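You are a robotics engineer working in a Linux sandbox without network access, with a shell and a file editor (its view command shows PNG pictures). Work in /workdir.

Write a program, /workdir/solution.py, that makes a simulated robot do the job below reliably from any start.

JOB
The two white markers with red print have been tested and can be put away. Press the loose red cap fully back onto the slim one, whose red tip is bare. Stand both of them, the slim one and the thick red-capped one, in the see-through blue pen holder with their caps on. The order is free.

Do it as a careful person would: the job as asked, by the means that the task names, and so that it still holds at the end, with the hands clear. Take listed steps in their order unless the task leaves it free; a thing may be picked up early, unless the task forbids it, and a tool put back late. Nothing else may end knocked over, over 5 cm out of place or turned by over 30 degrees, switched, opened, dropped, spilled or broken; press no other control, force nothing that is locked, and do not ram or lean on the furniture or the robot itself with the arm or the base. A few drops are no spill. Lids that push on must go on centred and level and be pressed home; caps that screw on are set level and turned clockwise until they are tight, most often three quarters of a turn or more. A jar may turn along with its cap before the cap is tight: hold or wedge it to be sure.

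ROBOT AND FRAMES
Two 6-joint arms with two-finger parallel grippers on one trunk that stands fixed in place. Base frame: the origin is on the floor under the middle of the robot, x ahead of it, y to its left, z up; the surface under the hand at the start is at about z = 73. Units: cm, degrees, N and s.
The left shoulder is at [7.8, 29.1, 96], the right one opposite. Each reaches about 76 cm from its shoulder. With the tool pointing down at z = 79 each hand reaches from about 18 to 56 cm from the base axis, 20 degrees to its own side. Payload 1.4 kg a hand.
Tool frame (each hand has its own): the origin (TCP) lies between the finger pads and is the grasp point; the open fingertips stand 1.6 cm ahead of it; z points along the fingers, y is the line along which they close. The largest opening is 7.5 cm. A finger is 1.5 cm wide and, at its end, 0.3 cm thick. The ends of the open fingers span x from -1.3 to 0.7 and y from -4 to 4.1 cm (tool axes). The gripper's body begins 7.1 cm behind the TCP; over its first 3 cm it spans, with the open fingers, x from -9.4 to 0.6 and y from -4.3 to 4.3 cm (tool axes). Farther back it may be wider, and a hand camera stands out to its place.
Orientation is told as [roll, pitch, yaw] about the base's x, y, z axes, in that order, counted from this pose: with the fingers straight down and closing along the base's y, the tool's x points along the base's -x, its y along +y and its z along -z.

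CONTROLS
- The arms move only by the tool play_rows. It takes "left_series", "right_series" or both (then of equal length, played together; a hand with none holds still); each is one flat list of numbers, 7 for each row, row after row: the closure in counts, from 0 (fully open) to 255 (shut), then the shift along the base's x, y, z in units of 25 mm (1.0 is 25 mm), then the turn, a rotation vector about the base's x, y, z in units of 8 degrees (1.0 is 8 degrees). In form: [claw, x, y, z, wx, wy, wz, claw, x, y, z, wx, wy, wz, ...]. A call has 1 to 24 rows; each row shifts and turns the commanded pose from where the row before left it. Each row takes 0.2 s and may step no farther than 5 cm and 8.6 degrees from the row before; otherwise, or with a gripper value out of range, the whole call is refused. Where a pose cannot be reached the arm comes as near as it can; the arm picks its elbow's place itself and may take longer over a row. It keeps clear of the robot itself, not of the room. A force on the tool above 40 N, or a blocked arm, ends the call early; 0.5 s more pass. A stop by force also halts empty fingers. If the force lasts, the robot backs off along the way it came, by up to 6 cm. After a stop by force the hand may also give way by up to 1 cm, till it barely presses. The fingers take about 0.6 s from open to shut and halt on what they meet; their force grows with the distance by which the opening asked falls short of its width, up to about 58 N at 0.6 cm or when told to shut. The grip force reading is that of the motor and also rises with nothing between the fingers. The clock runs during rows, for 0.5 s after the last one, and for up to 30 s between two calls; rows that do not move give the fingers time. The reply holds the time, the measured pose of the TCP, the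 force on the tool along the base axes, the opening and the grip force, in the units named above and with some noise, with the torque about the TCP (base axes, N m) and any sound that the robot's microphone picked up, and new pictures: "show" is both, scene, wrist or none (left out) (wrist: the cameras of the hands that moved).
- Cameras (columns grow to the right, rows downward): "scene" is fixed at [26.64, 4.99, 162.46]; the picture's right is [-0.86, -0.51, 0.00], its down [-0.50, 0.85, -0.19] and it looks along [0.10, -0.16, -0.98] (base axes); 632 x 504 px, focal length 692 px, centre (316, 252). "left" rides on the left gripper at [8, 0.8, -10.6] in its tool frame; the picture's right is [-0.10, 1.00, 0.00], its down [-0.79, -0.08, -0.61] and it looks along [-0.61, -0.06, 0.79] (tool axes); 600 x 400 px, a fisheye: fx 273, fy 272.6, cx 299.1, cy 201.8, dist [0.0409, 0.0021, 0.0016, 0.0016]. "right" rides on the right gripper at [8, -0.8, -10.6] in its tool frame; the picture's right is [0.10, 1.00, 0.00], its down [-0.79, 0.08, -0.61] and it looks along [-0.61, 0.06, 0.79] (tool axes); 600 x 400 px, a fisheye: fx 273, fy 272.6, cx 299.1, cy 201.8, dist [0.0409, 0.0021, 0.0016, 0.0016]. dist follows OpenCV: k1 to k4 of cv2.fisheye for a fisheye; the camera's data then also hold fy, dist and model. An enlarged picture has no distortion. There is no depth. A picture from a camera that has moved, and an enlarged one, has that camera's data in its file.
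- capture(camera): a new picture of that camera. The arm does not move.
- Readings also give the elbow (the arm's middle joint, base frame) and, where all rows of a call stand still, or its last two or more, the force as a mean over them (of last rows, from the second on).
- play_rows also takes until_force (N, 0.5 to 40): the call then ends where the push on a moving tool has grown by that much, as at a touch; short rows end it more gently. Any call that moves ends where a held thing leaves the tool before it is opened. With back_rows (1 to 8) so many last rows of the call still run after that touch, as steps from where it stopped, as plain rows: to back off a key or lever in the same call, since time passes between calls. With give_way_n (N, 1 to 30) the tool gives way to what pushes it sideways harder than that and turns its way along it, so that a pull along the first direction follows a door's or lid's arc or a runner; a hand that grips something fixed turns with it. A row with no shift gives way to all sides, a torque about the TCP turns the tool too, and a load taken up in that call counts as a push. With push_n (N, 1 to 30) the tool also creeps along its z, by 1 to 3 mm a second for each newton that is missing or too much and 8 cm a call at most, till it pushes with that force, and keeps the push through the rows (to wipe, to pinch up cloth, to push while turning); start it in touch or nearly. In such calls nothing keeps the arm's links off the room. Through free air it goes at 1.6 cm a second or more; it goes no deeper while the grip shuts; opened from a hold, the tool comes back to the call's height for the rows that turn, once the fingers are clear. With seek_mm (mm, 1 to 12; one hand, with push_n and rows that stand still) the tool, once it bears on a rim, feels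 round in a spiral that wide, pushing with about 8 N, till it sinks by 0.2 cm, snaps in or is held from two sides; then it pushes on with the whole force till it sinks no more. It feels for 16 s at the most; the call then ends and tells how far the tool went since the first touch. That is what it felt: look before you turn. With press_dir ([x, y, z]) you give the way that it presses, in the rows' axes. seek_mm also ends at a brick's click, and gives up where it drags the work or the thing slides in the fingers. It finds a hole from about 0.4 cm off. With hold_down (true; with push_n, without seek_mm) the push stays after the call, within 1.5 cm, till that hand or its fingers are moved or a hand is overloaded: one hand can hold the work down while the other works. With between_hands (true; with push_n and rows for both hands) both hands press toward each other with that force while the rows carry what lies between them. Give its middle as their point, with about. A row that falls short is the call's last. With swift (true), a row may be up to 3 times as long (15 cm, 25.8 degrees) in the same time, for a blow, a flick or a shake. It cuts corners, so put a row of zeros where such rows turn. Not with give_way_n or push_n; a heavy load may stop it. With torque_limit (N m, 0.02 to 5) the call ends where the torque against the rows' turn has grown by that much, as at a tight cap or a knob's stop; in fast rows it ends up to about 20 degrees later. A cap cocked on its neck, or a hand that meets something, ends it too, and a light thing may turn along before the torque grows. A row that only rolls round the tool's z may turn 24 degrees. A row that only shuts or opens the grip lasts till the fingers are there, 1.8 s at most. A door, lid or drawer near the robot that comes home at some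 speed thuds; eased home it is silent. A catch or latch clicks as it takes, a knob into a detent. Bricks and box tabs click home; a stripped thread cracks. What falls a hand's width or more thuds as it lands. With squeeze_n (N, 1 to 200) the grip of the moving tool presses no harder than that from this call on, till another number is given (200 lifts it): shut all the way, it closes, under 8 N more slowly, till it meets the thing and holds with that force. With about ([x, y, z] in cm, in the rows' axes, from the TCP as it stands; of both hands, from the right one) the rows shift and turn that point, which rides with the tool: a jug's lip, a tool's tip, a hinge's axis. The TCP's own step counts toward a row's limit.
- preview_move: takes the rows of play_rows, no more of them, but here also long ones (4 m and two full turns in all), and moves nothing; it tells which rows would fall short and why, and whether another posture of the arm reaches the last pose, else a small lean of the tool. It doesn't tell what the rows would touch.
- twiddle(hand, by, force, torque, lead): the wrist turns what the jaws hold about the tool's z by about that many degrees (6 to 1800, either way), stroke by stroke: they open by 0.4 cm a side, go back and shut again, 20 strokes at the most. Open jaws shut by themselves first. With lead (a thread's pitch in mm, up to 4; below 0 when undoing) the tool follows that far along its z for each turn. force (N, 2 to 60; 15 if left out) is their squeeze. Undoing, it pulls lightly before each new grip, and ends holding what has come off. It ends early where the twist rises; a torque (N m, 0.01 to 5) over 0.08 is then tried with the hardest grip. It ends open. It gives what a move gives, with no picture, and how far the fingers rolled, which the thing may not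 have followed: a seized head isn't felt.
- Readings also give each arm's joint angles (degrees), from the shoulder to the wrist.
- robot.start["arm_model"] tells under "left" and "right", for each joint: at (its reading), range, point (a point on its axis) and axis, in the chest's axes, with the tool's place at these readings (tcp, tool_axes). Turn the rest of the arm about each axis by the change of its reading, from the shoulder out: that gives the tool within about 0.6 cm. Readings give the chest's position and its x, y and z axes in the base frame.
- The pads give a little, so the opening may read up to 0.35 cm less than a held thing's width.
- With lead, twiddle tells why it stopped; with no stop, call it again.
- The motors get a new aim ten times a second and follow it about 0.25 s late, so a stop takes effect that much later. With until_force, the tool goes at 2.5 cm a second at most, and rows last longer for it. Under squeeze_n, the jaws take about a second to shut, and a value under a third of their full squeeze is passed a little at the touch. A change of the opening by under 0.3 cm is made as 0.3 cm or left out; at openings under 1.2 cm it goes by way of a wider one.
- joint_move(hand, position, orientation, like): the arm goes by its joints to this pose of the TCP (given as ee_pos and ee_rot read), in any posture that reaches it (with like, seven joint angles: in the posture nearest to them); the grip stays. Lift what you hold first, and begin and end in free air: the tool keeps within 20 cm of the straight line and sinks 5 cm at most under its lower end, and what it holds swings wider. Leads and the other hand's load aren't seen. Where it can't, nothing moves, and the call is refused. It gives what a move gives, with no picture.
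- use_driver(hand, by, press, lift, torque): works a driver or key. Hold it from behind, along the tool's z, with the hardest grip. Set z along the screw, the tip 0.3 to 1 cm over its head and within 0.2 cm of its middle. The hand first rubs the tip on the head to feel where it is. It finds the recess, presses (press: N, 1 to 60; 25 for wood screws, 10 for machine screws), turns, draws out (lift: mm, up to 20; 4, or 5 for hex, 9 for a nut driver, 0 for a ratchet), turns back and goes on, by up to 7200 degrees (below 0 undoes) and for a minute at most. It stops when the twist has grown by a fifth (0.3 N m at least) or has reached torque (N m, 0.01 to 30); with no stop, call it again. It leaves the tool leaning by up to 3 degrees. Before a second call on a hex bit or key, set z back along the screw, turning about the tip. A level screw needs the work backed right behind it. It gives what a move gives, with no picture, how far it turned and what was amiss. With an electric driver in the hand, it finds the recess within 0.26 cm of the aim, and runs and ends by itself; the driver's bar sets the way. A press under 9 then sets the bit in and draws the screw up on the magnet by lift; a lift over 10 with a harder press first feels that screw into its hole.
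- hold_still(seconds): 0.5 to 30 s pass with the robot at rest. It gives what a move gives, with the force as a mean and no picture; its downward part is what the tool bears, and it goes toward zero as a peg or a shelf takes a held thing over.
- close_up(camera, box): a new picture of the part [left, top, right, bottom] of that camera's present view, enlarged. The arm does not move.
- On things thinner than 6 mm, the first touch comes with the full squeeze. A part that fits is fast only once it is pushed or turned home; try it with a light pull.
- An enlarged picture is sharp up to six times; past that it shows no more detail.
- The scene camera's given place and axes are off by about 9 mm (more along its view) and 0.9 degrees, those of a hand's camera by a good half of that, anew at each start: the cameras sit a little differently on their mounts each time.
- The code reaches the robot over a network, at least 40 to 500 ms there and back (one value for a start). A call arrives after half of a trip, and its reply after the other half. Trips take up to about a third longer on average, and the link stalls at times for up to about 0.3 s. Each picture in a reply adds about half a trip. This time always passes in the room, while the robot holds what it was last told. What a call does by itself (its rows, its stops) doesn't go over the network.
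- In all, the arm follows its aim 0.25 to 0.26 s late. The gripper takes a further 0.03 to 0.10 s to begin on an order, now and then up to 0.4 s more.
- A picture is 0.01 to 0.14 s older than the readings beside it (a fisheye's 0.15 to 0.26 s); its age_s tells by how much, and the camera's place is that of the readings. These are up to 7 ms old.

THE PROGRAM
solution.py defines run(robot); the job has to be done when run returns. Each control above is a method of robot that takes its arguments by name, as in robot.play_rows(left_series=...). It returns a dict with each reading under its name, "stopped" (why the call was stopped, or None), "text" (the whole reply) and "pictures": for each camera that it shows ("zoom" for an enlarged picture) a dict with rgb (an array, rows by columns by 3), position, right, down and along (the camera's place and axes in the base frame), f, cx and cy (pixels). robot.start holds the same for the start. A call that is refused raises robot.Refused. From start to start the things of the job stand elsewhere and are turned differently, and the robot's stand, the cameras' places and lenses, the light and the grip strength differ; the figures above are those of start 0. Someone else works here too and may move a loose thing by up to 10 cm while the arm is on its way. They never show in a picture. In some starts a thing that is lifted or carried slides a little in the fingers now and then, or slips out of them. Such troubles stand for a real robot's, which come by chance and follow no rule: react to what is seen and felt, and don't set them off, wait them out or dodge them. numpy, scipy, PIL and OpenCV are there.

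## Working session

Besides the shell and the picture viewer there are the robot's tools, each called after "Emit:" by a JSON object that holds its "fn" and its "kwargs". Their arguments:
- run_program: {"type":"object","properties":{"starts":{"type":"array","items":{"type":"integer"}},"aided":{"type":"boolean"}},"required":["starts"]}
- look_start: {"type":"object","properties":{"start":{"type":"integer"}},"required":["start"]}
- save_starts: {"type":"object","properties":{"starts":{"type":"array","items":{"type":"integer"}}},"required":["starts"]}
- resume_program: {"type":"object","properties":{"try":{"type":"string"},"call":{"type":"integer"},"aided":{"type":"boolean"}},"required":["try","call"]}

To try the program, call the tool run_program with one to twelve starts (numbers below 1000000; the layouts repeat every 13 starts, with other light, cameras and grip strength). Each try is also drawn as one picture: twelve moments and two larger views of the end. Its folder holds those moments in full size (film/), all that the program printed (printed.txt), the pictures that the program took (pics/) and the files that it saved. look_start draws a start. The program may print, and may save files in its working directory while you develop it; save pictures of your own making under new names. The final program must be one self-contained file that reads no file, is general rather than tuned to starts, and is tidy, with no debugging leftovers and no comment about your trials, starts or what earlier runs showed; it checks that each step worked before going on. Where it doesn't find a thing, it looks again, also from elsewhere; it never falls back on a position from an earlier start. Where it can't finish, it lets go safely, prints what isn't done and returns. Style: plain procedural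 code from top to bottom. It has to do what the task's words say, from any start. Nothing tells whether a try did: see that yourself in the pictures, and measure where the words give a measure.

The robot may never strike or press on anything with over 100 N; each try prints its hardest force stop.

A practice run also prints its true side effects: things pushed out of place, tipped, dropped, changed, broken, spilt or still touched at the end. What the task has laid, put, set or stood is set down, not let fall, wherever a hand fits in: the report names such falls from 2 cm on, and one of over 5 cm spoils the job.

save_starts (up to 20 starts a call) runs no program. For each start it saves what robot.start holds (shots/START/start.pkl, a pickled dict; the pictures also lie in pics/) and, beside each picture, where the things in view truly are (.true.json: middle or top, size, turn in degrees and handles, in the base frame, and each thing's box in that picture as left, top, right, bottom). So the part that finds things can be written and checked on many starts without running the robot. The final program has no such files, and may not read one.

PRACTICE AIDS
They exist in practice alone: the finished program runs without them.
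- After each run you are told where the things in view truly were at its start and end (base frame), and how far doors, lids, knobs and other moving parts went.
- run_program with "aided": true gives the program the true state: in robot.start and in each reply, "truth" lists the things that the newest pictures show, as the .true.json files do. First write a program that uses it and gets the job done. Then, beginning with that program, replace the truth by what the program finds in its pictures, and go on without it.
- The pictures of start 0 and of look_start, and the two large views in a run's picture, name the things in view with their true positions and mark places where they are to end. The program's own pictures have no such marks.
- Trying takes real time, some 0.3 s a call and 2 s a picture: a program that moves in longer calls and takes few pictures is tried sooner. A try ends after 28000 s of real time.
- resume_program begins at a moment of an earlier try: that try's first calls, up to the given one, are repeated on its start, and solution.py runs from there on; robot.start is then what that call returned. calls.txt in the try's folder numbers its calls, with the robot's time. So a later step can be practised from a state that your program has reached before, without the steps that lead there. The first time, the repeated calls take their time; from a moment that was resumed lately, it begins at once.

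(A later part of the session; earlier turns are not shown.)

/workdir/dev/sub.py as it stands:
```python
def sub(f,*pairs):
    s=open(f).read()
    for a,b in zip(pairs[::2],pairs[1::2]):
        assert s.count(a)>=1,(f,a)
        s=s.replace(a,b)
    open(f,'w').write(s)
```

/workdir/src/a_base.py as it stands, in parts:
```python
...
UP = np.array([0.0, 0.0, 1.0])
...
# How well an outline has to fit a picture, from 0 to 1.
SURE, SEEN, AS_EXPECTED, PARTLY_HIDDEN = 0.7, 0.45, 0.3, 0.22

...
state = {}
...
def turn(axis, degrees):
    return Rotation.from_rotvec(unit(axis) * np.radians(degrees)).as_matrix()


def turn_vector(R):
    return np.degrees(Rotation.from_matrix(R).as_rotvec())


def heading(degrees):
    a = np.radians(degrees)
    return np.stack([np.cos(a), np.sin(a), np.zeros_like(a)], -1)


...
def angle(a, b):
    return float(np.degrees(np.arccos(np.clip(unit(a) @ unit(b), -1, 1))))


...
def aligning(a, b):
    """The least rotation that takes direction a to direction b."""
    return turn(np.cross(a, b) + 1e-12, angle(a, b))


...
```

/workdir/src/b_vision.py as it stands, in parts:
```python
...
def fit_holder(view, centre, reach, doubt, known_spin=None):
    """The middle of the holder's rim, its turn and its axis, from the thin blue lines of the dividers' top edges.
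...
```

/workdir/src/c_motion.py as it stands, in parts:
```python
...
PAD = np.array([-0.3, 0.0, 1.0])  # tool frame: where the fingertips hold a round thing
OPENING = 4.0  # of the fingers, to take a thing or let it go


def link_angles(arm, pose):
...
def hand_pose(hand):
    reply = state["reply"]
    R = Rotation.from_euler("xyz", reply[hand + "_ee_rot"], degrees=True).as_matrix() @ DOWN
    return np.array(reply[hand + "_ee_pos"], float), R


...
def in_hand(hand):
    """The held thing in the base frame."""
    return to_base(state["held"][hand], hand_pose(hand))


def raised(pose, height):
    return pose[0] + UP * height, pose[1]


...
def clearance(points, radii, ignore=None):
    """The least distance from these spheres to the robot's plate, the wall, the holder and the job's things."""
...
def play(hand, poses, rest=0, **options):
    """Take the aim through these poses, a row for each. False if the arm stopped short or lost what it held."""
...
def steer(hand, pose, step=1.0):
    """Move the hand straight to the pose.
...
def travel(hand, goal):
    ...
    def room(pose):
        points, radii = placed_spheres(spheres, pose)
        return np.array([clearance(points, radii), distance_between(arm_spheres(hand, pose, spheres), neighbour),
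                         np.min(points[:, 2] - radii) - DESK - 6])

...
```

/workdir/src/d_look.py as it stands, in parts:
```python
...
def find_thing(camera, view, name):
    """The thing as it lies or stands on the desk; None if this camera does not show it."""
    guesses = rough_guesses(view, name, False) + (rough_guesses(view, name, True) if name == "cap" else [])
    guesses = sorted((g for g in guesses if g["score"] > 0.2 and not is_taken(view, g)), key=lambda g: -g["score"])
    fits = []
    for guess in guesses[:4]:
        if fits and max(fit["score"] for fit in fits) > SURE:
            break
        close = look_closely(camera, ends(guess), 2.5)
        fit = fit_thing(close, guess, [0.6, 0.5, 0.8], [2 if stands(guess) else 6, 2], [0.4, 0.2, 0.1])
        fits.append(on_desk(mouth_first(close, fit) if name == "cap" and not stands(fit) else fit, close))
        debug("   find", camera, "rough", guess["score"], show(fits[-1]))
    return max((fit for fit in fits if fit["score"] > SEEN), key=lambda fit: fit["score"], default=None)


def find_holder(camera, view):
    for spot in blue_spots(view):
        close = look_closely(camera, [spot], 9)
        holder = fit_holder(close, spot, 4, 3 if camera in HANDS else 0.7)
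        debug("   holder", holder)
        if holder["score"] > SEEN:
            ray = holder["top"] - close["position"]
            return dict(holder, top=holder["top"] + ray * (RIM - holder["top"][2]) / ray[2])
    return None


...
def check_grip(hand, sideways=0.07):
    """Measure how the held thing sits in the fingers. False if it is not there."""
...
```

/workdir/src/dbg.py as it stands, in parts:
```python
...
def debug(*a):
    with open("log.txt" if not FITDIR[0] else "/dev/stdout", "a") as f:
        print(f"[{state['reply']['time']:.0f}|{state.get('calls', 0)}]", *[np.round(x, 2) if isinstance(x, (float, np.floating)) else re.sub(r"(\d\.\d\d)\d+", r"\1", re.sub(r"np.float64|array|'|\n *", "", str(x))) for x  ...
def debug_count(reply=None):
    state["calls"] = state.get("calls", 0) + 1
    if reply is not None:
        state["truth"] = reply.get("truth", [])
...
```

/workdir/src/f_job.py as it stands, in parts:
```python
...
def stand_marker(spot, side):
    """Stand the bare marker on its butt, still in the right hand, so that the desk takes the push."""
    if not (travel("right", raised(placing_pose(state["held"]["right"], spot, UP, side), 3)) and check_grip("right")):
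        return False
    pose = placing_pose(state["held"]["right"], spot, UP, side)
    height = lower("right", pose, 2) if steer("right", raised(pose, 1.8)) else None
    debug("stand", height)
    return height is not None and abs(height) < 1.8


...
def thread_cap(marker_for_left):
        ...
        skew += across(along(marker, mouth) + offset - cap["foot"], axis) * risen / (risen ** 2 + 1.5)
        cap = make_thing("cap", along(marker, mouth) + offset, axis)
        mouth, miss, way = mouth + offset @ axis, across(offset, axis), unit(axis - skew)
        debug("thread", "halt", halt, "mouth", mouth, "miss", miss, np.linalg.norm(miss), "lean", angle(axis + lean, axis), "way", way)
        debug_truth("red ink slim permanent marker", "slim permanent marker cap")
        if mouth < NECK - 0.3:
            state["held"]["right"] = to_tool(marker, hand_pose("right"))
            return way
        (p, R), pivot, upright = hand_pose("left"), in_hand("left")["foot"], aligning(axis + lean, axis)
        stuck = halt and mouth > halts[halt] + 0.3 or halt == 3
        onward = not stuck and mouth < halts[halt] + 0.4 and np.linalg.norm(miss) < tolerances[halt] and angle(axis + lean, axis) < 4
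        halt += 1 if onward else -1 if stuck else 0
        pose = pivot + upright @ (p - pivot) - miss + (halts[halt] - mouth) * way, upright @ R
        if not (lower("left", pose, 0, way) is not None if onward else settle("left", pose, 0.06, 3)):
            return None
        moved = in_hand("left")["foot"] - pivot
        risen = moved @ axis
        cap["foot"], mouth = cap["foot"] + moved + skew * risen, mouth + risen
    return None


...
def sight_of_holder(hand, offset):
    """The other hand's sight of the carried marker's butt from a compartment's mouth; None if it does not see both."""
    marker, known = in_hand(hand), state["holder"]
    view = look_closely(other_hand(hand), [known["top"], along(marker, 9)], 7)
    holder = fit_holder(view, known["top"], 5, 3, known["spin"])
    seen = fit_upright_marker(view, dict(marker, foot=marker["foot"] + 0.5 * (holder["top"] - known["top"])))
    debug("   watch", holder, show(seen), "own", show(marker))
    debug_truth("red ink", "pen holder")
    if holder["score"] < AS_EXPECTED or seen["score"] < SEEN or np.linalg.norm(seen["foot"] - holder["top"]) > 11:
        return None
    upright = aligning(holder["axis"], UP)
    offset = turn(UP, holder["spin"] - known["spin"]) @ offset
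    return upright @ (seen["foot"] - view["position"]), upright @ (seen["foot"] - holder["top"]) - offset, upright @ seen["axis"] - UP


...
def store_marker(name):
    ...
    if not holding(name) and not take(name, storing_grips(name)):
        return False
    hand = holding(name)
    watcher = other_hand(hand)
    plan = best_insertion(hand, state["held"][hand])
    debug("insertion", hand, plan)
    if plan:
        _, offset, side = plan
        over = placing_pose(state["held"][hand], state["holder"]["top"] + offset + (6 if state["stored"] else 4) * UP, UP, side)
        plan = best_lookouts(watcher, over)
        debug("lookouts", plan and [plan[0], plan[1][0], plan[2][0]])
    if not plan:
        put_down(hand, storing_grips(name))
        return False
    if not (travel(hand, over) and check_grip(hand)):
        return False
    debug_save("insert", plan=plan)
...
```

```bash
cd /workdir && for s in 200 202 203 204 205 207 208 209 210 211; do echo "== $s"; grep "thread\|press\|offset .*tilts" runs/021_start$s/log.txt | awk '/thread/{print prev; print $0} /press/{print} {prev=$0}' | sed 's/resid \[[^]]*\]//; s/  */ /g' | grep -v "offset" | cut -c1-130; done
```

```text
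== 200
[127|99] thread halt 0 mouth 14.36 miss [-0.59 -0.74 -0.02] 0.95 lean 4.03 way [-0.01 -0.02 1. ]
[132|104] thread halt 0 mouth 14.11 miss [0.21 0.03 0. ] 0.21 lean 1.11 way [ 0.04 -0. 1. ]
[136|109] thread halt 0 mouth 13.64 miss [-0.12 0.03 0. ] 0.12 lean 0.3 way [-0. 0. 1.]
[142|115] thread halt 1 mouth 12.18 miss [0.01 0.08 0. ] 0.08 lean 0.15 way [0.02 0.01 1. ]
[145|120] thread halt 2 mouth 10.87 miss [0.06 0.09 0. ] 0.11 lean 0.97 way [0.04 0.03 1. ]
[150|125] thread halt 2 mouth 10.89 miss [0.14 0.03 0. ] 0.14 lean 0.25 way [0.04 0.03 1. ]
[152|128] thread halt 2 mouth 10.83 miss [ 0.02 -0. 0. ] 0.02 lean 0.41 way [0.04 0.03 1. ]
[156|133] thread halt 3 mouth 9.88 miss [-0.08 -0.06 -0. ] 0.1 lean 0.16 way [0.02 0.03 1. ]
[162|138] press 7 [ 0.04 0.14 -0.01] F [0.5, -0.3, 8.9] R [29.12 7.23 81.25]
[164|139] press 14 [ 0. 0.18 -0.37] F [1.2, 1.2, 12.7] R [29.13 7.22 81.26]
[165|140] press 21 [-0.04 0.22 -0.49] F [1.3, 1.9, 23.3] R [29.13 7.22 81.24]
== 202
[147|118] thread halt 0 mouth 16.01 miss [0.53 0.47 0.02] 0.71 lean 5.68 way [-0.01 -0.03 1. ]
[151|123] thread halt 0 mouth 13.34 miss [-0.16 0.33 0.01] 0.37 lean 0.19 way [0.01 0.02 1. ]
[154|127] thread halt 0 mouth 13.8 miss [0.08 0.12 0. ] 0.15 lean 0.03 way [-0.01 -0.01 1. ]
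[159|133] thread halt 1 mouth 11.93 miss [-0.04 0.13 0. ] 0.13 lean 0.27 way [-0.01 -0.01 1. ]
[163|138] thread halt 2 mouth 10.89 miss [0.04 0.11 0. ] 0.11 lean 1.81 way [0. 0.04 1. ]
[166|143] thread halt 2 mouth 10.86 miss [ 0.17 -0.03 0. ] 0.17 lean 1.36 way [0. 0.04 1. ]
[171|148] thread halt 2 mouth 10.76 miss [-0.03 0. -0. ] 0.03 lean 0.32 way [0. 0.04 1. ]
[173|152] thread halt 3 mouth 9.88 miss [-0.04 0.02 0. ] 0.04 lean 3.17 way [-0.02 0.01 1. ]
[179|157] press 7 [-0.07 0.07 -0.09] F [-0.1, -1.8, 8.3] R [31.27 7.26 83.11]
[180|158] press 14 [-0.21 0.14 -0.31] F [-3.7, 0.0, 13.5] R [31.27 7.26 83.1 ]
[181|159] press 21 [-0.28 0.16 -0.42] F [-3.4, 0.7, 21.9] R [31.27 7.26 83.09]
== 203
[155|100] thread halt 0 mouth 13.92 miss [-0.92 -0.61 -0.02] 1.11 lean 2.22 way [-0. -0.02 1. ]
[162|105] thread halt 0 mouth 13.57 miss [ 0.1 -0.07 -0. ] 0.12 lean 0.6 way [ 0. -0. 1.]
[169|111] thread halt 1 mouth 12.19 miss [-0.13 0.06 0. ] 0.14 lean 0.55 way [-0.04 0.01 1. ]
[175|117] thread halt 2 mouth 10.88 miss [0.05 0.12 0. ] 0.13 lean 1.35 way [-0.02 0.04 1. ]
[179|121] thread halt 2 mouth 10.86 miss [0.07 0.06 0. ] 0.09 lean 2.7 way [-0.01 0.04 1. ]
[185|126] thread halt 2 mouth 10.63 miss [-0.06 0.03 0. ] 0.07 lean 2.73 way [-0.02 0.04 1. ]
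[190|130] thread halt 3 mouth 9.72 miss [ 0.03 -0.06 -0. ] 0.06 lean 4.15 way [0.03 0.04 1. ]
[196|134] press 7 [-0.04 0.05 -0.06] F [0.9, -1.1, 7.9] R [27.69 -2.88 80.96]
[198|135] press 14 [-0.08 0.08 -0.2 ] F [-1.5, 0.8, 14.6] R [27.69 -2.88 80.95]
[199|136] press 21 [-0.18 0.09 -0.29] F [-2.0, 4.0, 21.0] R [27.69 -2.9 80.93]
[200|137] press 28 [-0.43 0.28 -0.86] F [1.0, 1.2, 26.6] R [27.69 -2.9 80.93]
[239|159] thread halt 0 mouth 13.62 miss [-0.95 -0.49 -0.01] 1.07 lean 2.29 way [-0. -0.02 1. ]
[243|163] thread halt 0 mouth 13.62 miss [-0.03 0.06 0. ] 0.06 lean 0.61 way [ 0. -0.03 1. ]
[250|169] thread halt 1 mouth 12.09 miss [-0.07 0.26 0.01] 0.26 lean 0.43 way [-0.02 -0. 1. ]
[256|174] thread halt 1 mouth 12.32 miss [ 0.13 -0.06 -0. ] 0.15 lean 0.15 way [-0.02 -0. 1. ]
[263|180] thread halt 2 mouth 10.81 miss [-0.02 0.12 0. ] 0.12 lean 4.51 way [-0.02 0.03 1. ]
[268|185] thread halt 2 mouth 10.89 miss [ 0.08 -0.16 -0. ] 0.18 lean 3.38 way [-0.02 0.03 1. ]
[274|190] thread halt 2 mouth 10.88 miss [0.04 0.01 0. ] 0.04 lean 3.63 way [-0.02 0.03 1. ]
[280|195] thread halt 3 mouth 9.91 miss [-0.03 0.03 0. ] 0.05 lean 0.32 way [-0. 0.05 1. ]
[288|201] press 7 [-0.04 0. -0.07] F [1.3, -1.1, 9.0] R [29.64 -0.91 80.93]
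[290|202] press 14 [-0.02 0.1 -0.26] F [-1.6, 1.1, 15.1] R [29.64 -0.91 80.92]
[291|203] press 21 [-0.05 0.02 -0.36] F [-1.5, 1.7, 22.3] R [29.64 -0.91 80.91]
== 204
[130|101] thread halt 0 mouth 13.79 miss [-0.88 -1.16 -0.03] 1.45 lean 4.48 way [ 0. -0.02 1. ]
[135|106] thread halt 0 mouth 13.86 miss [ 0.12 -0.01 -0. ] 0.12 lean 0.71 way [-0.01 -0.05 1. ]
[142|113] thread halt 1 mouth 12.0 miss [-0.02 0.05 0. ] 0.06 lean 0.34 way [-0.03 -0.05 1. ]
[146|118] thread halt 2 mouth 10.96 miss [-0.09 0.09 0. ] 0.12 lean 1.17 way [-0.04 -0.03 1. ]
[150|123] thread halt 2 mouth 10.78 miss [-0. -0.07 -0. ] 0.07 lean 0.13 way [-0.04 -0.03 1. ]
[154|128] thread halt 3 mouth 9.67 miss [ 0.03 -0.05 -0. ] 0.06 lean 2.71 way [ 0.02 -0.05 1. ]
[159|132] press 7 [0. 0.07 0.01] F [-1.0, -0.4, 7.0] R [31.46 7.16 80.57]
[160|133] press 14 [ 0.01 0.15 -0.18] F [-2.8, 1.3, 12.3] R [31.46 7.16 80.56]
[162|134] press 21 [ 0. 0.1 -0.24] F [0.1, -0.3, 22.2] R [31.46 7.16 80.55]
== 205
[130|109] thread halt 0 mouth 14.09 miss [-0.65 -0.41 0. ] 0.77 lean 2.2 way [ 0.01 -0.01 1. ]
[134|114] thread halt 0 mouth 13.92 miss [ 0.04 -0.19 -0. ] 0.19 lean 0.39 way [ 0. -0.02 1. ]
[139|120] thread halt 1 mouth 12.26 miss [-0.16 -0.08 0. ] 0.18 lean 0.09 way [-0.06 -0.02 1. ]
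[142|125] thread halt 1 mouth 12.15 miss [-0.11 -0. 0. ] 0.11 lean 0.3 way [-0.06 -0.02 1. ]
[148|131] thread halt 2 mouth 10.79 miss [0.11 0.09 0. ] 0.14 lean 1.5 way [-0.04 0.02 1. ]
[152|136] thread halt 2 mouth 10.82 miss [ 0.04 -0.05 -0. ] 0.06 lean 1.2 way [-0.04 0.02 1. ]
[155|140] thread halt 3 mouth 9.97 miss [-0.06 0.08 0. ] 0.1 lean 1.9 way [-0.06 0.01 1. ]
[159|143] press 7 [ 0.07 0.07 -0.07] F [-2.5, 0.8, 7.9] R [31.73 3.2 79.74]
[160|144] press 14 [ 0.06 0.11 -0.16] F [-3.0, -0.2, 13.2] R [31.72 3.23 79.73]
[161|145] press 21 [ 0.1 0.14 -0.35] F [-1.2, 1.1, 20.9] R [31.74 3.23 79.71]
== 207
[122|99] thread halt 0 mouth 14.89 miss [ 0.29 -0.23 -0. ] 0.37 lean 4.78 way [ 0. -0.01 1. ]
[126|104] thread halt 0 mouth 13.94 miss [-0.01 -0.1 -0. ] 0.1 lean 3.32 way [-0.07 -0.01 1. ]
[131|109] thread halt 1 mouth 12.36 miss [0.05 0.21 0. ] 0.22 lean 2.35 way [0.01 0.05 1. ]
[134|113] thread halt 1 mouth 12.16 miss [-0.06 -0.06 -0. ] 0.09 lean 0.69 way [0.01 0.04 1. ]
[138|118] thread halt 2 mouth 11.01 miss [-0.02 0.13 0. ] 0.13 lean 1.03 way [0.05 0.09 1. ]
[142|123] thread halt 2 mouth 10.74 miss [-0.08 -0.05 -0. ] 0.1 lean 0.75 way [0.03 0.07 1. ]
[145|127] thread halt 2 mouth 10.8 miss [ 0.03 -0.1 -0. ] 0.11 lean 0.9 way [0.03 0.08 1. ]
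[149|132] thread halt 2 mouth 10.57 miss [-0.12 0.02 0. ] 0.12 lean 1.68 way [0.03 0.07 1. ]
[153|137] thread halt 2 mouth 10.88 miss [ 0.14 -0.02 -0. ] 0.14 lean 1.11 way [0.01 0.06 1. ]
[158|142] thread halt 2 mouth 10.79 miss [-0.04 0.03 0. ] 0.05 lean 0.17 way [0.01 0.06 1. ]
[162|147] thread halt 3 mouth 9.85 miss [ 0.07 -0.08 -0. ] 0.11 lean 1.94 way [0.02 0.07 1. ]
[166|151] press 7 [-0.14 0. -0.05] F [2.9, -0.6, 7.8] R [31.53 7.36 80.57]
[167|152] press 14 [-0.3 0.05 -0.23] F [-2.3, 2.3, 14.4] R [31.53 7.36 80.56]
[168|153] press 21 [-0.46 0.08 -0.47] F [-0.5, 0.3, 20.8] R [31.53 7.36 80.55]
== 208
[192|135] thread halt 0 mouth 15.01 miss [-0.1 -0.18 -0. ] 0.2 lean 5.13 way [-0. -0.02 1. ]
[197|140] thread halt 0 mouth 13.64 miss [-0.06 0.03 0. ] 0.07 lean 0.96 way [-0.02 0.01 1. ]
[202|146] thread halt 1 mouth 12.29 miss [ 0.04 -0.16 -0. ] 0.16 lean 0.4 way [-0. 0.01 1. ]
[207|151] thread halt 1 mouth 12.16 miss [ 0.03 -0. -0. ] 0.04 lean 0.36 way [-0. 0.02 1. ]
[212|157] thread halt 2 mouth 10.96 miss [ 0.05 -0.04 -0. ] 0.06 lean 1.27 way [-0.01 0.02 1. ]
[217|162] thread halt 3 mouth 9.78 miss [0.02 0.05 0. ] 0.05 lean 1.02 way [-0.01 -0.02 1. ]
[222|166] press 7 [-0.09 0.07 -0.06] F [-1.2, 1.7, 7.7] R [35.43 1.1 80.98]
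[223|167] press 14 [-0.13 0.18 -0.23] F [-0.9, -1.0, 14.6] R [35.44 1.11 80.97]
[225|168] press 21 [-0.32 0.19 -0.5 ] F [-0.9, -1.7, 20.6] R [35.45 1.11 80.96]
== 209
[204|127] thread halt 0 mouth 15.18 miss [0.3 0.35 0.01] 0.46 lean 7.67 way [-0.01 -0.02 1. ]
[211|132] thread halt 0 mouth 13.92 miss [-0.18 -0.21 -0.01] 0.27 lean 0.67 way [-0.1 -0.02 1. ]
[214|135] thread halt 0 mouth 13.68 miss [-0.07 -0.05 -0. ] 0.08 lean 0.06 way [-0.11 -0.04 0.99]
[222|141] thread halt 1 mouth 12.22 miss [ 0.13 -0.07 -0. ] 0.15 lean 0.48 way [-0.11 -0.02 0.99]
[228|146] thread halt 2 mouth 10.89 miss [0.02 0.05 0. ] 0.05 lean 0.73 way [-0.06 0.01 1. ]
[234|151] thread halt 3 mouth 9.77 miss [ 0.01 -0.07 -0. ] 0.07 lean 0.72 way [-0.09 -0.03 1. ]
[241|155] press 7 [0.04 0.13 0. ] F [1.1, -1.7, 9.6] R [27.33 4.82 80.46]
[243|156] press 14 [ 0.01 0.21 -0.09] F [-1.9, 0.0, 14.2] R [27.34 4.82 80.46]
[244|157] press 21 [-0.02 0.32 -0.29] F [-1.0, -0.7, 21.5] R [27.35 4.81 80.45]
== 210
[150|101] thread halt 0 mouth 15.6 miss [-0.15 -0.06 -0. ] 0.16 lean 7.12 way [-0. -0.02 1. ]
[156|106] thread halt 0 mouth 14.05 miss [-0.04 0.27 0.01] 0.27 lean 1.42 way [0.06 0.11 0.99]
[162|111] thread halt 0 mouth 13.68 miss [-0.01 -0.03 -0. ] 0.04 lean 0.81 way [0.05 0.11 0.99]
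[168|117] thread halt 1 mouth 12.23 miss [-0.11 -0.07 -0. ] 0.13 lean 0.7 way [0. 0.1 1. ]
[174|123] thread halt 2 mouth 10.77 miss [-0.06 0.11 0. ] 0.13 lean 1.4 way [-0.01 0.13 0.99]
[178|127] thread halt 2 mouth 10.81 miss [ 0. -0.03 -0. ] 0.03 lean 0.79 way [-0.01 0.13 0.99]
[182|131] thread halt 3 mouth 9.88 miss [-0.12 0.06 0. ] 0.13 lean 0.87 way [-0.02 0.1 0.99]
[190|136] press 7 [ 0.05 0.02 -0.04] F [-0.9, 2.4, 8.3] R [27.2 5.06 82.43]
[191|137] press 14 [ 0.13 0.08 -0.21] F [1.2, 0.4, 14.8] R [27.2 5.05 82.42]
[192|138] press 21 [ 0.1 0.07 -0.24] F [-1.0, 3.4, 22.7] R [27.2 5.04 82.41]
== 211
[146|99] thread halt 0 mouth 14.52 miss [-0.27 0.12 0. ] 0.29 lean 5.94 way [ 0. -0.02 1. ]
[152|104] thread halt 0 mouth 13.57 miss [-0.27 0.21 0.01] 0.34 lean 0.18 way [-0.06 0.02 1. ]
[157|109] thread halt 0 mouth 13.7 miss [-0.13 -0.05 -0. ] 0.14 lean 0.19 way [-0.04 0.02 1. ]
[164|115] thread halt 1 mouth 12.2 miss [0.02 0.07 0. ] 0.07 lean 0.64 way [-0.01 0.02 1. ]
[170|121] thread halt 2 mouth 10.78 miss [0.04 0.09 0. ] 0.1 lean 0.78 way [0.02 0.06 1. ]
[175|126] thread halt 2 mouth 10.85 miss [0.07 0.05 0. ] 0.09 lean 0.17 way [0.02 0.06 1. ]
[181|131] thread halt 2 mouth 10.96 miss [-0.02 -0.06 -0. ] 0.06 lean 0.07 way [0.02 0.06 1. ]
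[187|137] thread halt 3 mouth 10.7 miss [ 0.03 -0.15 -0. ] 0.15 lean 0.18 way [0.02 0.06 1. ]
[192|142] thread halt 2 mouth 10.85 miss [ 0.01 -0.07 -0. ] 0.07 lean 0.33 way [0.02 0.06 1. ]
[198|147] thread halt 3 mouth 9.98 miss [ 0.03 -0.05 -0. ] 0.06 lean 0.82 way [0.02 0.06 1. ]
[207|153] press 7 [-0.01 0.06 -0.07] F [3.7, -3.6, 8.4] R [31.65 -0.85 80.59]
[208|154] press 14 [-0.1 0.15 -0.29] F [-0.1, 0.5, 15.1] R [31.65 -0.85 80.58]
[210|155] press 21 [-0.27 0.19 -0.48] F [0.6, -0.1, 22.8] R [31.65 -0.85 80.57]
```

```bash
cd /workdir && grep -H "SURVEY" runs/02[01]_*/log.txt runs/01[89]_*/log.txt 2>/dev/null | grep -o "^[^:]*\|[a-z]* mid [^]]*] axis [^]]*] score 0\.[0-7][0-9]" | awk '/^runs/{f=$0; next}{print f, $0}' | head -30
```

```text
runs/021_start200/log.txt thick mid [51.28  0.03 73.85] axis [-0.02 -1.    0.  ] score 0.77
runs/021_start203/log.txt thick mid [44.89  0.95 73.85] axis [-0.02 -1.    0.  ] score 0.76
runs/021_start205/log.txt bare mid [ 49.32 -15.76  73.65] axis [0.14 0.99 0.  ] score 0.53
runs/021_start206/log.txt cap mid [29.14 -8.44 75.15] axis [0. 0. 1.] score 0.77
runs/021_start209/log.txt thick mid [49.3  11.27 73.85] axis [ 0. -1.  0.] score 0.74
runs/021_start209/log.txt thick mid [48.33 11.86 73.85] axis [-0.02 -1.    0.  ] score 0.74
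runs/021_start209/log.txt slim mid [70.9  41.39 73.65] axis [-0.99 -0.15  0.  ] score 0.47
runs/021_start210/log.txt thick mid [39.65 11.26 73.85] axis [-0.02 -1.    0.  ] score 0.75
```

```bash
cd /workdir && cat dev/sub.py dev/refit.py build.sh; ls dev | tr '\n' ' '
```

```text
def sub(f,*pairs):
    s=open(f).read()
    for a,b in zip(pairs[::2],pairs[1::2]):
        assert s.count(a)>=1,(f,a)
        s=s.replace(a,b)
    open(f,'w').write(s)
import sys,pickle,glob,os,json; sys.path.insert(0,'/workdir/dev')
exec(''.join(open(f'/workdir/src/{n}.py').read() for n in('a_base','dbg','b_vision')))
from pic import load
os.system('rm -rf /tmp/f; mkdir /tmp/f'); FITDIR[0]='/tmp/f/'
_c={}
def case(run,n):
    """view and args of fit n of a run"""
    d=glob.glob(f'/workdir/runs/{run}*')[0]
    pos,cx,f,chk,a=pickle.load(open(f'{d}/arg_{n:03d}.pkl','rb'))
    if d not in _c: _c[d]=[(j[:-5],json.load(open(j))) for j in sorted(glob.glob(d+'/pics/*.json')) if 'true' not in j]
    for p,j in _c[d]:
        if np.allclose(j['position'],pos,atol=0.02) and abs(j['f']-f)<0.5:
            v=load(p)
            if int(v['rgb'][::7,::7].astype(int).sum())==chk: return make_view(v),a
    raise KeyError(n)
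#!/bin/bash
cd /workdir; cat src/a_base.py src/dbg.py src/b_vision.py src/c_motion.py src/d_look.py src/e_plan.py src/f_job.py src/g_run.py $@ > solution.py; python3 -m py_compile solution.py && wc -l solution.py
a.png arms.py arms2.py b.png bycall.py camerr.py cappose.py cappose2.py clear.py e1.py e2.py e3.py e4.py e5.py e6.py edges.py fing.py fiterr.py guard.py lib0.py log.sh m0.png m1.png m2.png maps.py mont.py pic.py plan.py prof.py rect.py refit.py res.py sub.py sum.py t1.py t10.py t11.py t2.py t20.py t21.py t22.py t23.py t24.py t25.py t26.py t27.py t3.py t4.py t5.py t6.py t7.py t8.py t9.py touch.py x1.py x2.py 
```

```bash
cd /workdir && grep -n "find scene\|SURVEY\|TRUTH" runs/021_start205/log.txt | sed -n 1,30p | cut -c1-220; ls runs/021_start205/fit_0*bare* | head
```

```text
5:[3|5]    find scene rough 0.94 thick mid [45.11  0.66 73.85] axis [-0.02 -1.    0.  ] score 0.95
6:[3|6]    find scene rough 0.62 bare mid [ 49.32 -15.76  73.65] axis [0.14 0.99 0.  ] score 0.53
7:[3|7]    find scene rough 0.34 bare mid [ 65.24 -25.72  73.65] axis [1.   0.09 0.  ] score 0.00
8:[3|8]    find scene rough 0.3 bare mid [ 64.71 -21.51  73.65] axis [-1.  -0.1  0. ] score 0.22
9:[3|9]    find scene rough 0.29 bare mid [ 68.14 -20.78  73.65] axis [1.   0.09 0.  ] score 0.00
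10:[3|10]    find scene rough 0.93 cap mid [35.05 -7.3  75.15] axis [0. 0. 1.] score 0.91
11:[3|10] SURVEY [54.36 -8.75 83.9 ] [thick mid [45.11  0.66 73.85] axis [-0.02 -1.    0.  ] score 0.95, bare mid [ 49.32 -15.76  73.65] axis [0.14 0.99 0.  ] score 0.53, cap mid [35.05 -7.3  75.15] axis [0. 0. 1.] score
12:[3|10] TRUTH thick [44.8, 0.4, 73.8] y179 t90; slim [49.0, -17.3, 73.6] y172 t90; cap [34.9, -8.0, 75.1] y180 t0; holder [54.2, -9.3, 78.4] y-69 t0
35:[32|28] TRUTH thick [53.4, -7.2, 94.9] y-4 t3; slim [49.0, -17.3, 73.6] y172 t90; holder [54.2, -9.3, 78.4] y-69 t0
39:[36|30] TRUTH thick [53.4, -7.3, 94.9] y-4 t3; slim [49.0, -17.3, 73.6] y172 t90; holder [54.2, -9.3, 78.4] y-69 t0
45:[39|33] TRUTH thick [53.5, -6.9, 91.6] y-4 t1; slim [49.0, -17.3, 73.6] y172 t90; holder [54.2, -9.3, 78.4] y-69 t0
55:[46|40] TRUTH thick [53.5, -6.9, 91.6] y-4 t1; slim [49.0, -17.3, 73.6] y172 t90; holder [54.2, -9.3, 78.4] y-69 t0
64:[53|47] TRUTH thick [53.5, -6.9, 91.6] y-4 t1; slim [49.0, -17.3, 73.6] y172 t90; holder [54.2, -9.3, 78.4] y-69 t0
70:[64|56]    find scene rough 0.28 bare mid [ 64.25 -19.88  73.65] axis [-0.93 -0.37  0.  ] score 0.20
71:[64|57]    find scene rough 0.27 bare mid [ 67.55 -20.83  73.65] axis [1.   0.09 0.  ] score 0.00
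72:[64|58]    find scene rough 0.26 bare mid [ 65.59 -28.76  73.65] axis [1.   0.09 0.  ] score 0.00
73:[64|59]    find scene rough 0.93 cap mid [35.1  -7.29 75.15] axis [0. 0. 1.] score 0.91
77:[71|63] SURVEY [54.36 -8.76 83.9 ] [cap mid [35.1  -7.29 75.15] axis [0. 0. 1.] score 0.91, bare mid [ 49.24 -17.64  73.65] axis [-0.15 -0.99  0.  ] score 0.82]
78:[71|63] TRUTH thick [54.1, -7.0, 80.0] y-4 t0; slim [49.0, -17.3, 73.6] y172 t90; cap [34.9, -8.0, 75.1] y180 t0; holder [54.2, -9.3, 78.4] y-69 t0
130:[130|109] TRUTH slim [30.9, 4.1, 79.4] y64 t3; cap [29.7, 3.8, 89.0] y147 t1
138:[134|114] TRUTH slim [30.9, 4.1, 79.4] y64 t3; cap [30.4, 4.0, 89.0] y147 t2
147:[139|120] TRUTH slim [30.9, 4.1, 79.4] y64 t3; cap [30.3, 4.0, 87.4] y146 t2
155:[142|125] TRUTH slim [30.9, 4.1, 79.4] y64 t3; cap [30.4, 4.1, 87.3] y146 t2
164:[148|131] TRUTH slim [30.9, 4.1, 79.4] y64 t3; cap [30.6, 4.2, 85.9] y146 t2
172:[152|136] TRUTH slim [30.9, 4.1, 79.4] y64 t3; cap [30.5, 4.0, 86.0] y146 t4
179:[155|140] TRUTH slim [30.9, 4.1, 79.4] y64 t3; cap [30.5, 4.2, 85.1] y146 t3
188:[166|149] TRUTH slim [30.9, 4.1, 79.4] y63 t2; cap [30.7, 4.2, 84.5] y146 t2
202:[192|165]    find scene rough 0.91 slim mid [32.99 -1.63 73.65] axis [ 0.48 -0.88  0.  ] score 0.94
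203:[192|165] SURVEY [54.74 -8.38 83.9 ] [slim mid [32.99 -1.63 73.65] axis [ 0.48 -0.88  0.  ] score 0.94]
204:[192|165] TRUTH thick [54.5, -6.7, 80.0] y-3 t0; slim [32.5, -2.0, 73.7] y28 t90; cap [35.1, -6.4, 73.7] y29 t90; holder [54.6, -8.9, 78.4] y-68 t0
runs/021_start205/fit_003_bare.jpg
runs/021_start205/fit_004_bare.jpg
runs/021_start205/fit_021_bare.jpg
runs/021_start205/fit_023_bare.jpg
runs/021_start205/fit_027_bare.jpg
runs/021_start205/fit_028_bare.jpg
runs/021_start205/fit_029_bare.jpg
runs/021_start205/fit_030_bare.jpg
runs/021_start205/fit_032_bare.jpg
runs/021_start205/fit_033_bare.jpg
```

```bash
cd /workdir && cat > /tmp/p1.py <<'EOF'
exec(open('dev/sub.py').read())
sub('src/a_base.py',
"SURE, SEEN, AS_EXPECTED, PARTLY_HIDDEN = 0.7, 0.45, 0.3, 0.22",
"SURE, FOUND, SEEN, AS_EXPECTED, PARTLY_HIDDEN = 0.7, 0.6, 0.45, 0.3, 0.22")
sub('src/d_look.py',
'for fit in fits if fit["score"] > SEEN)','for fit in fits if fit["score"] > FOUND)',
'if holder["score"] > SEEN:','if holder["score"] > FOUND:')
sub('src/f_job.py',
'holder = fit_holder(view, known["top"], 5, 3, known["spin"])','holder = fit_holder(view, known["top"], 7, 3, known["spin"])',
'if holder["score"] < AS_EXPECTED or seen','if holder["score"] < FOUND or seen',
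'''UP, side), 3)) and check_grip("right")):''','''UP, side), 4.5)) and check_grip("right")):''',
'''if steer("right", raised(pose, 1.8)) else None''','''if steer("right", raised(pose, 3)) else None''',
'''return height is not None and abs(height) < 1.8''','''return height is not None and height > -1.8''',
'''        (p, R), pivot, upright = hand_pose("left"), in_hand("left")["foot"], aligning(axis + lean, axis)
''','''        (p, R), pivot = hand_pose("left"), in_hand("left")["foot"]
        if halt < 2:  # lower down, too little of the marker shows to tell how the cap leans from it
            in_line = aligning(axis + lean, axis) @ R
''',
'''        onward = not stuck and mouth < halts[halt] + 0.4 and np.linalg.norm(miss) < tolerances[halt] and angle(axis + lean, axis) < 4
''','''        centred = not stuck and np.linalg.norm(miss) < tolerances[halt] and np.linalg.norm(turn_vector(in_line @ R.T)) < 3
        onward = centred and mouth < halts[halt] + 0.4
''',
'''pose = pivot + upright @ (p - pivot) - miss + (halts[halt] - mouth) * way, upright @ R''',
'''pose = pivot + in_line @ R.T @ (p - pivot) - miss + (halts[halt] - mouth) * way, in_line''')
EOF
python3 /tmp/p1.py; grep -n "watch {" runs/021_*/log.txt | grep -o "spin: [^,]*, score: [0-9.]*" | awk '{print $NF}' | sort -n | head -20 | tr '\n' ' '; cat dev/t25.py; cat dev/t27.py
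```

```text
0.01 0.01 0.10 0.17 0.18 0.22 0.33 0.40 0.44 0.44 0.45 0.48 0.50 0.51 0.53 0.54 0.57 0.57 0.60 0.61 exec(open('/workdir/dev/refit.py').read())
H=pickle.load(open('/tmp/holders.pkl','rb')); old=pickle.load(open('/tmp/holders_old.pkl','rb'))
sc=[];seen=set()
for run,n,v,a in H:
    v=make_view(v)
    if a[3] is None:
        if run in seen: continue
        seen.add(run)
        h=fit_holder(v,*a); print('scene',run[4:],round(h['score'],2),h['top'],round(h['spin']%360)); continue
    h=fit_holder(v,a[0],7,*a[2:]); o=old[run,n]; sc.append(h['score'])
    d=across(h['top']-o['top'],unit(h['top']-v['position']))
    if h['score']<0.65 or np.linalg.norm(d)>0.1: print(run,n,FITDIR[1],round(o['score'],2),'->',round(h['score'],2),d,h['top']-a[0],round(h['spin']-a[3]))
print(np.percentile(sc,[0,5,25,50]))
exec(open('/workdir/dev/refit.py').read())
H=pickle.load(open('/tmp/holders.pkl','rb'))
A=[];B=[];C=[]
for run,n,v,a in H:
    if a[3] is None: continue
    v=make_view(v)
    A.append(fit_holder(v,a[0],7,a[2],a[3]+45)['score'])
    B.append(fit_holder(v,a[0]-12*unit(across(a[0]-v['position'],UP)),4,a[2],a[3])['score'])
    C.append(fit_holder(v,a[0],7,a[2],None))
    C[-1]=(C[-1]['spin']-a[3]+180)%360-180
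print(np.percentile(A,[50,90,100]),np.percentile(B,[50,90,100]),np.round(C))
```

```bash
cd /workdir && cat > /tmp/sag.py <<'EOF'
import re,glob,numpy as np
np.set_printoptions(precision=1,suppress=True)
for f in sorted(glob.glob('runs/02[01]_*/log.txt')):
    L=open(f).read().split('\n'); first=False
    for i,l in enumerate(L):
        if ' insertion ' in l: first=True; hand=l.split()[2]
        if 'travel' in l and hand_ in l if (hand_:=globals().get('hand','x')) else False:
            m=re.search(r'travel \w+ \[([^\]]*)\]',l); goal=np.array(m.group(1).split(),float)
        if ' watch ' in l and first:
            first=False
            m=re.search(r'own (\w+) mid \[([^\]]*)\]',l); name=m.group(1); own=np.array(m.group(2).split(),float)
            t=re.search(name+r' \[([^\]]*)\] y\S+ t(\d+)',L[i+1])
            if t:
                true=np.array(t.group(1).split(','),float); half=6.92 if name=='thick' else 6.3
                print(f[5:17],hand,name,'own',own,'true-own',true-own-[0,0,0 if name=='thick' else -0.5],'tilt',t.group(2),'butt over rim',round(true[2]-half-83.9,1))
EOF
python3 /tmp/sag.py
```

```text
021_start200 right thick own [61.6 -5.6 94.7] true-own [ 0.1 -0.3 -2.6] tilt 6 butt over rim 1.3
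021_start200 right slim own [ 60.5 -10.6  95.5] true-own [ 1.1  1.2 -1.9] tilt 10 butt over rim 2.9
021_start202 left thick own [55.1 -3.  95.3] true-own [-0.   0.1 -1.5] tilt 7 butt over rim 3.0
021_start202 left slim own [56.5  2.  97.1] true-own [-0.2  0.  -0.8] tilt 7 butt over rim 5.6
021_start203 left thick own [54.9 -7.3 95.4] true-own [ 1.2 -0.3 -0.7] tilt 2 butt over rim 3.9
021_start203 right slim own [ 51.9 -11.7  95.4] true-own [-1.  -0.4  0.2] tilt 3 butt over rim 4.9
021_start204 left thick own [56.3 -2.3 95.3] true-own [-0.3 -0.8  0.3] tilt 5 butt over rim 4.8
021_start204 right slim own [56.1 -7.4 95.3] true-own [-0.3 -0.   0.8] tilt 2 butt over rim 5.4
021_start205 right thick own [53.9 -6.3 95.4] true-own [-0.5 -0.9 -0.5] tilt 3 butt over rim 4.1
021_start205 right slim own [51.8 -9.  95.3] true-own [-0.6 -0.5  0.1] tilt 1 butt over rim 4.7
021_start206 left thick own [49.1 -9.9 95.1] true-own [-0.  -0.5  0.2] tilt 6 butt over rim 4.5
021_start206 right slim own [ 49.1 -14.8  96.6] true-own [-0.1 -0.2  0.9] tilt 4 butt over rim 6.8
021_start207 right thick own [62.5 -9.1 95. ] true-own [-1.  -1.  -0.6] tilt 2 butt over rim 3.6
021_start207 right slim own [ 59.6 -13.   95.8] true-own [-0.8 -0.3 -0.4] tilt 3 butt over rim 4.7
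021_start208 right thick own [54.6 -4.1 93.5] true-own [-0.1 -0.5 -0.8] tilt 5 butt over rim 1.9
021_start208 right thick own [58.1 -5.7 95.6] true-own [ 0.  -0.7 -0.9] tilt 2 butt over rim 3.9
021_start208 right thick own [54.8 -4.6 94.8] true-own [-0.  -0.8 -0.8] tilt 3 butt over rim 3.1
021_start208 right thick own [55.  -4.4 94.8] true-own [-0.1 -0.8 -0.9] tilt 3 butt over rim 3.1
021_start208 right slim own [55.1 -4.5 94.3] true-own [ 0.  -0.7 -0.3] tilt 3 butt over rim 3.3
021_start208 right slim own [58.1 -6.  95.3] true-own [-0.  -0.6 -0.5] tilt 2 butt over rim 4.1
021_start209 left thick own [57.7 -2.8 93.7] true-own [ 0.3  0.4 -1.4] tilt 2 butt over rim 1.5
021_start209 left slim own [59.7  1.9 97.1] true-own [ 0.3  0.6 -0.6] tilt 0 butt over rim 5.8
021_start210 left thick own [50.2 -0.3 95.4] true-own [0.2 0.7 0. ] tilt 6 butt over rim 4.6
021_start210 right slim own [46.6 -3.5 95.8] true-own [ 0.5 -0.5 -0.8] tilt 5 butt over rim 4.3
021_start211 left thick own [48.7 -2.5 95.2] true-own [-0.5  1.4 -2.1] tilt 3 butt over rim 2.3
021_start211 right slim own [49.2 -7.5 95.8] true-own [-0.3 -0.2 -0.7] tilt 1 butt over rim 4.4
021_start211 right slim own [48.9 -7.7 96.5] true-own [-0.3 -0.1 -0.6] tilt 1 butt over rim 5.2
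```

```bash
cd /workdir && cat > /tmp/slide.py <<'EOF'
import re,glob,numpy as np
np.set_printoptions(precision=2,suppress=True)
for f in sorted(glob.glob('runs/02[01]_*/log.txt')):
    out=[]
    for l in open(f):
        if '   grip ' in l:
            v=[np.array(x.split(','),float) for x in re.findall(r'\(\[([^\]]*)\]\)',l)]
            name=re.search(r'name: (\w+)',l).group(1); sc=re.findall(r'score: ([\d.]+)',l)
            a0,a1=v[1]/np.linalg.norm(v[1]),v[3]/np.linalg.norm(v[3])
            s0=(np.array([-.3,0,1])-v[0])@a0; s1=(np.array([-.3,0,1])-v[2])@a1
            out.append(f"{name}{'*' if sc[0]=='1.0' else ''} ds{s1-s0:+.1f} {np.degrees(np.arccos(min(1,a0@a1))):.0f}d {sc[1]}")
        if 'DROPPED' in l: out.append('DROP')
    print(f[5:17],'; '.join(out))
EOF
python3 /tmp/slide.py
```

```text
021_start200 thick* ds-0.2 1d 0.79; thick ds-0.1 0d 0.58; cap* ds+0.0 1d 0.91; bare* ds+0.0 1d 0.59; bare ds-0.0 1d 0.50; cap ds-0.0 0d 0.95; slim* ds-0.0 1d 0.77; slim ds-0.0 1d 0.49
021_start202 thick* ds+0.2 2d 0.76; thick ds-0.0 1d 0.55; cap* ds-0.2 1d 0.91; bare* ds-0.0 1d 0.70; bare ds+0.2 1d 0.48; bare ds+0.0 0d 0.50; bare ds+0.1 1d 0.49; cap ds-0.0 0d 0.88; slim* ds+0.3 2d 0.83; slim ds-0.1 1d 0.63
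021_start203 thick* ds+0.1 2d 0.71; thick ds-0.0 0d 0.50; cap* ds-0.6 1d 0.84; bare* ds-0.4 1d 0.66; bare ds+0.2 1d 0.58; cap ds-0.0 0d 0.85; bare ds+0.2 1d 0.57; cap ds-0.1 0d 0.89; slim* ds+0.1 2d 0.81; slim ds+0.1 1d 0.74
021_start204 thick* ds-0.1 2d 0.70; thick ds-0.0 1d 0.52; cap* ds-0.7 1d 0.90; bare* ds-0.5 2d 0.50; bare ds+0.3 1d 0.51; cap ds-0.0 0d 0.87; slim* ds+0.1 0d 0.80; slim ds+0.1 0d 0.57
021_start205 thick* ds+0.0 2d 0.68; thick ds+0.1 0d 0.55; cap* ds-0.4 1d 0.92; bare* ds-0.7 2d 0.66; bare ds+0.1 1d 0.58; cap ds-0.0 1d 0.93; slim* ds+0.2 3d 0.84; slim ds+0.1 1d 0.55
021_start206 thick* ds-0.0 1d 0.73; thick ds+0.1 0d 0.49; cap* ds-0.5 0d 0.93; bare* ds-0.1 1d 0.64; bare ds+0.3 1d 0.57; cap ds+0.0 0d 0.93; slim* ds+0.0 0d 0.79; slim ds+0.1 0d 0.63
021_start207 thick* ds-0.0 2d 0.70; thick ds+0.2 1d 0.51; cap* ds-0.4 0d 0.89; bare* ds-0.6 2d 0.58; bare ds+0.2 0d 0.56; cap ds+0.0 0d 0.84; slim* ds+0.1 1d 0.79; slim ds+0.1 3d 0.70
021_start208 thick* ds-0.1 1d 0.83; thick ds-0.0 0d 0.60; thick ds+0.0 0d 0.54; thick ds-0.0 0d 0.59; thick ds-0.0 0d 0.57; cap* ds-0.0 0d 0.92; bare* ds-0.4 1d 0.64; bare ds-0.0 1d 0.52; cap ds-0.1 0d 0.91; slim* ds+0.2 1d 0.81; slim ds-0.1 1d 0.65; slim ds+0.0 0d 0.79
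021_start209 DROP; thick* ds+0.3 1d 0.79; thick ds-0.1 0d 0.56; cap* ds-0.1 0d 0.89; bare* ds-0.4 2d 0.50; bare ds+0.2 1d 0.50; cap ds+0.1 0d 0.88; slim* ds+0.1 1d 0.85; slim ds+0.1 1d 0.57
021_start210 thick* ds-0.1 2d 0.71; thick ds-0.1 1d 0.52; cap* ds-0.4 1d 0.88; bare* ds-0.5 1d 0.52; bare ds-0.1 0d 0.59; bare ds+0.2 1d 0.57; cap ds+0.0 0d 0.92; slim* ds+0.2 1d 0.83; slim ds+0.1 0d 0.70
021_start211 thick* ds-0.0 2d 0.78; thick ds-0.0 1d 0.57; cap* ds-0.2 1d 0.92; bare* ds-0.2 0d 0.65; bare ds+0.1 1d 0.58; cap ds-0.0 0d 0.92; slim* ds-0.2 2d 0.82; slim ds-0.0 1d 0.59; slim ds+0.0 1d 0.56
```

```bash
cd /workdir && cat > /tmp/p2.py <<'EOF'
exec(open('dev/sub.py').read())
sub('src/c_motion.py',
'return np.array([clearance(points, radii), distance','return np.array([clearance(points - SAG * UP, radii), distance',
'''OPENING = 4.0  # of the fingers, to take a thing or let it go
''','''OPENING = 4.0  # of the fingers, to take a thing or let it go
SAG = 1.5  # a hand may hang this much lower than it reads
''')
sub('src/f_job.py',
'(6 if state["stored"] else 4) * UP','(7.5 if state["stored"] else 5) * UP',
'holder["top"]) > 11','holder["top"]) > 12.5')
EOF
python3 /tmp/p2.py
cat > dev/faults.py <<'EOF'


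# ---- practice only: let go of things on purpose to exercise the recovery paths
FAULT = {"list": None}
def _fault(kind):
    if kind in FAULT["list"]:
        FAULT["list"].remove(kind); debug("FAULT", kind); return True
def _let_slip(hand):
    state["robot"].play_rows(**{hand + "_series": [255 * (1 - 2.6 / 7.5), 0, 0, 0, 0, 0, 0] * 3}); debug_count()
    state["robot"].play_rows(**{hand + "_series": [255, 0, 0, 0, 0, 0, 0] * 3}); debug_count()
    play(hand, [], 1)
_rise = rise
def rise(hand, height, step=1.5):
    ok = _rise(hand, height, step)
    held = state["held"][hand]
    if held and height == 4.5 and _fault(held["name"] + "_lift"):
        if held["name"] == "cap":
            p, R = hand_pose(hand); a = np.random.default_rng(FAULT["seed"]).uniform(0, 360)
            steer(hand, (p - 1.5 * UP, turn(heading(a), 24) @ R))
        _let_slip(hand)
    return ok
_check_grip = check_grip
def check_grip(hand, sideways=0.07):
    held = state["held"][hand]
    if held and sideways == 0.07 and _fault(held["name"] + "_over"):
        _let_slip(hand)
    return _check_grip(hand, sideways)
_stand_in_holder = stand_in_holder
def stand_in_holder(hand, bottom):
    if _fault(state["held"][hand]["name"] + "_inside"):
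        _let_slip(hand)
    return _stand_in_holder(hand, bottom)
_press_cap = press_cap
def press_cap(way):
    if _fault("cap_threaded"):
        _let_slip("left")
    return _press_cap(way) if state["held"]["left"] else False
_run = run
def run(robot):
    key = int(abs(robot.start["pictures"]["scene"]["position"][0]) * 1000) % 1000
    FAULT["seed"] = key
    FAULT["list"] = list(PLANS[key % len(PLANS)])
    state["reply"] = robot.start
    debug("FAULTS", FAULT["list"])
    _run(robot)
EOF
cat > /tmp/plans.py <<'EOF'
PLANS = [["cap_lift"], ["cap_lift", "slim_lift"], ["cap_lift", "bare_lift"]]
EOF
./build.sh dev/faults.py /tmp/plans.py
```

```text
1640 solution.py
```

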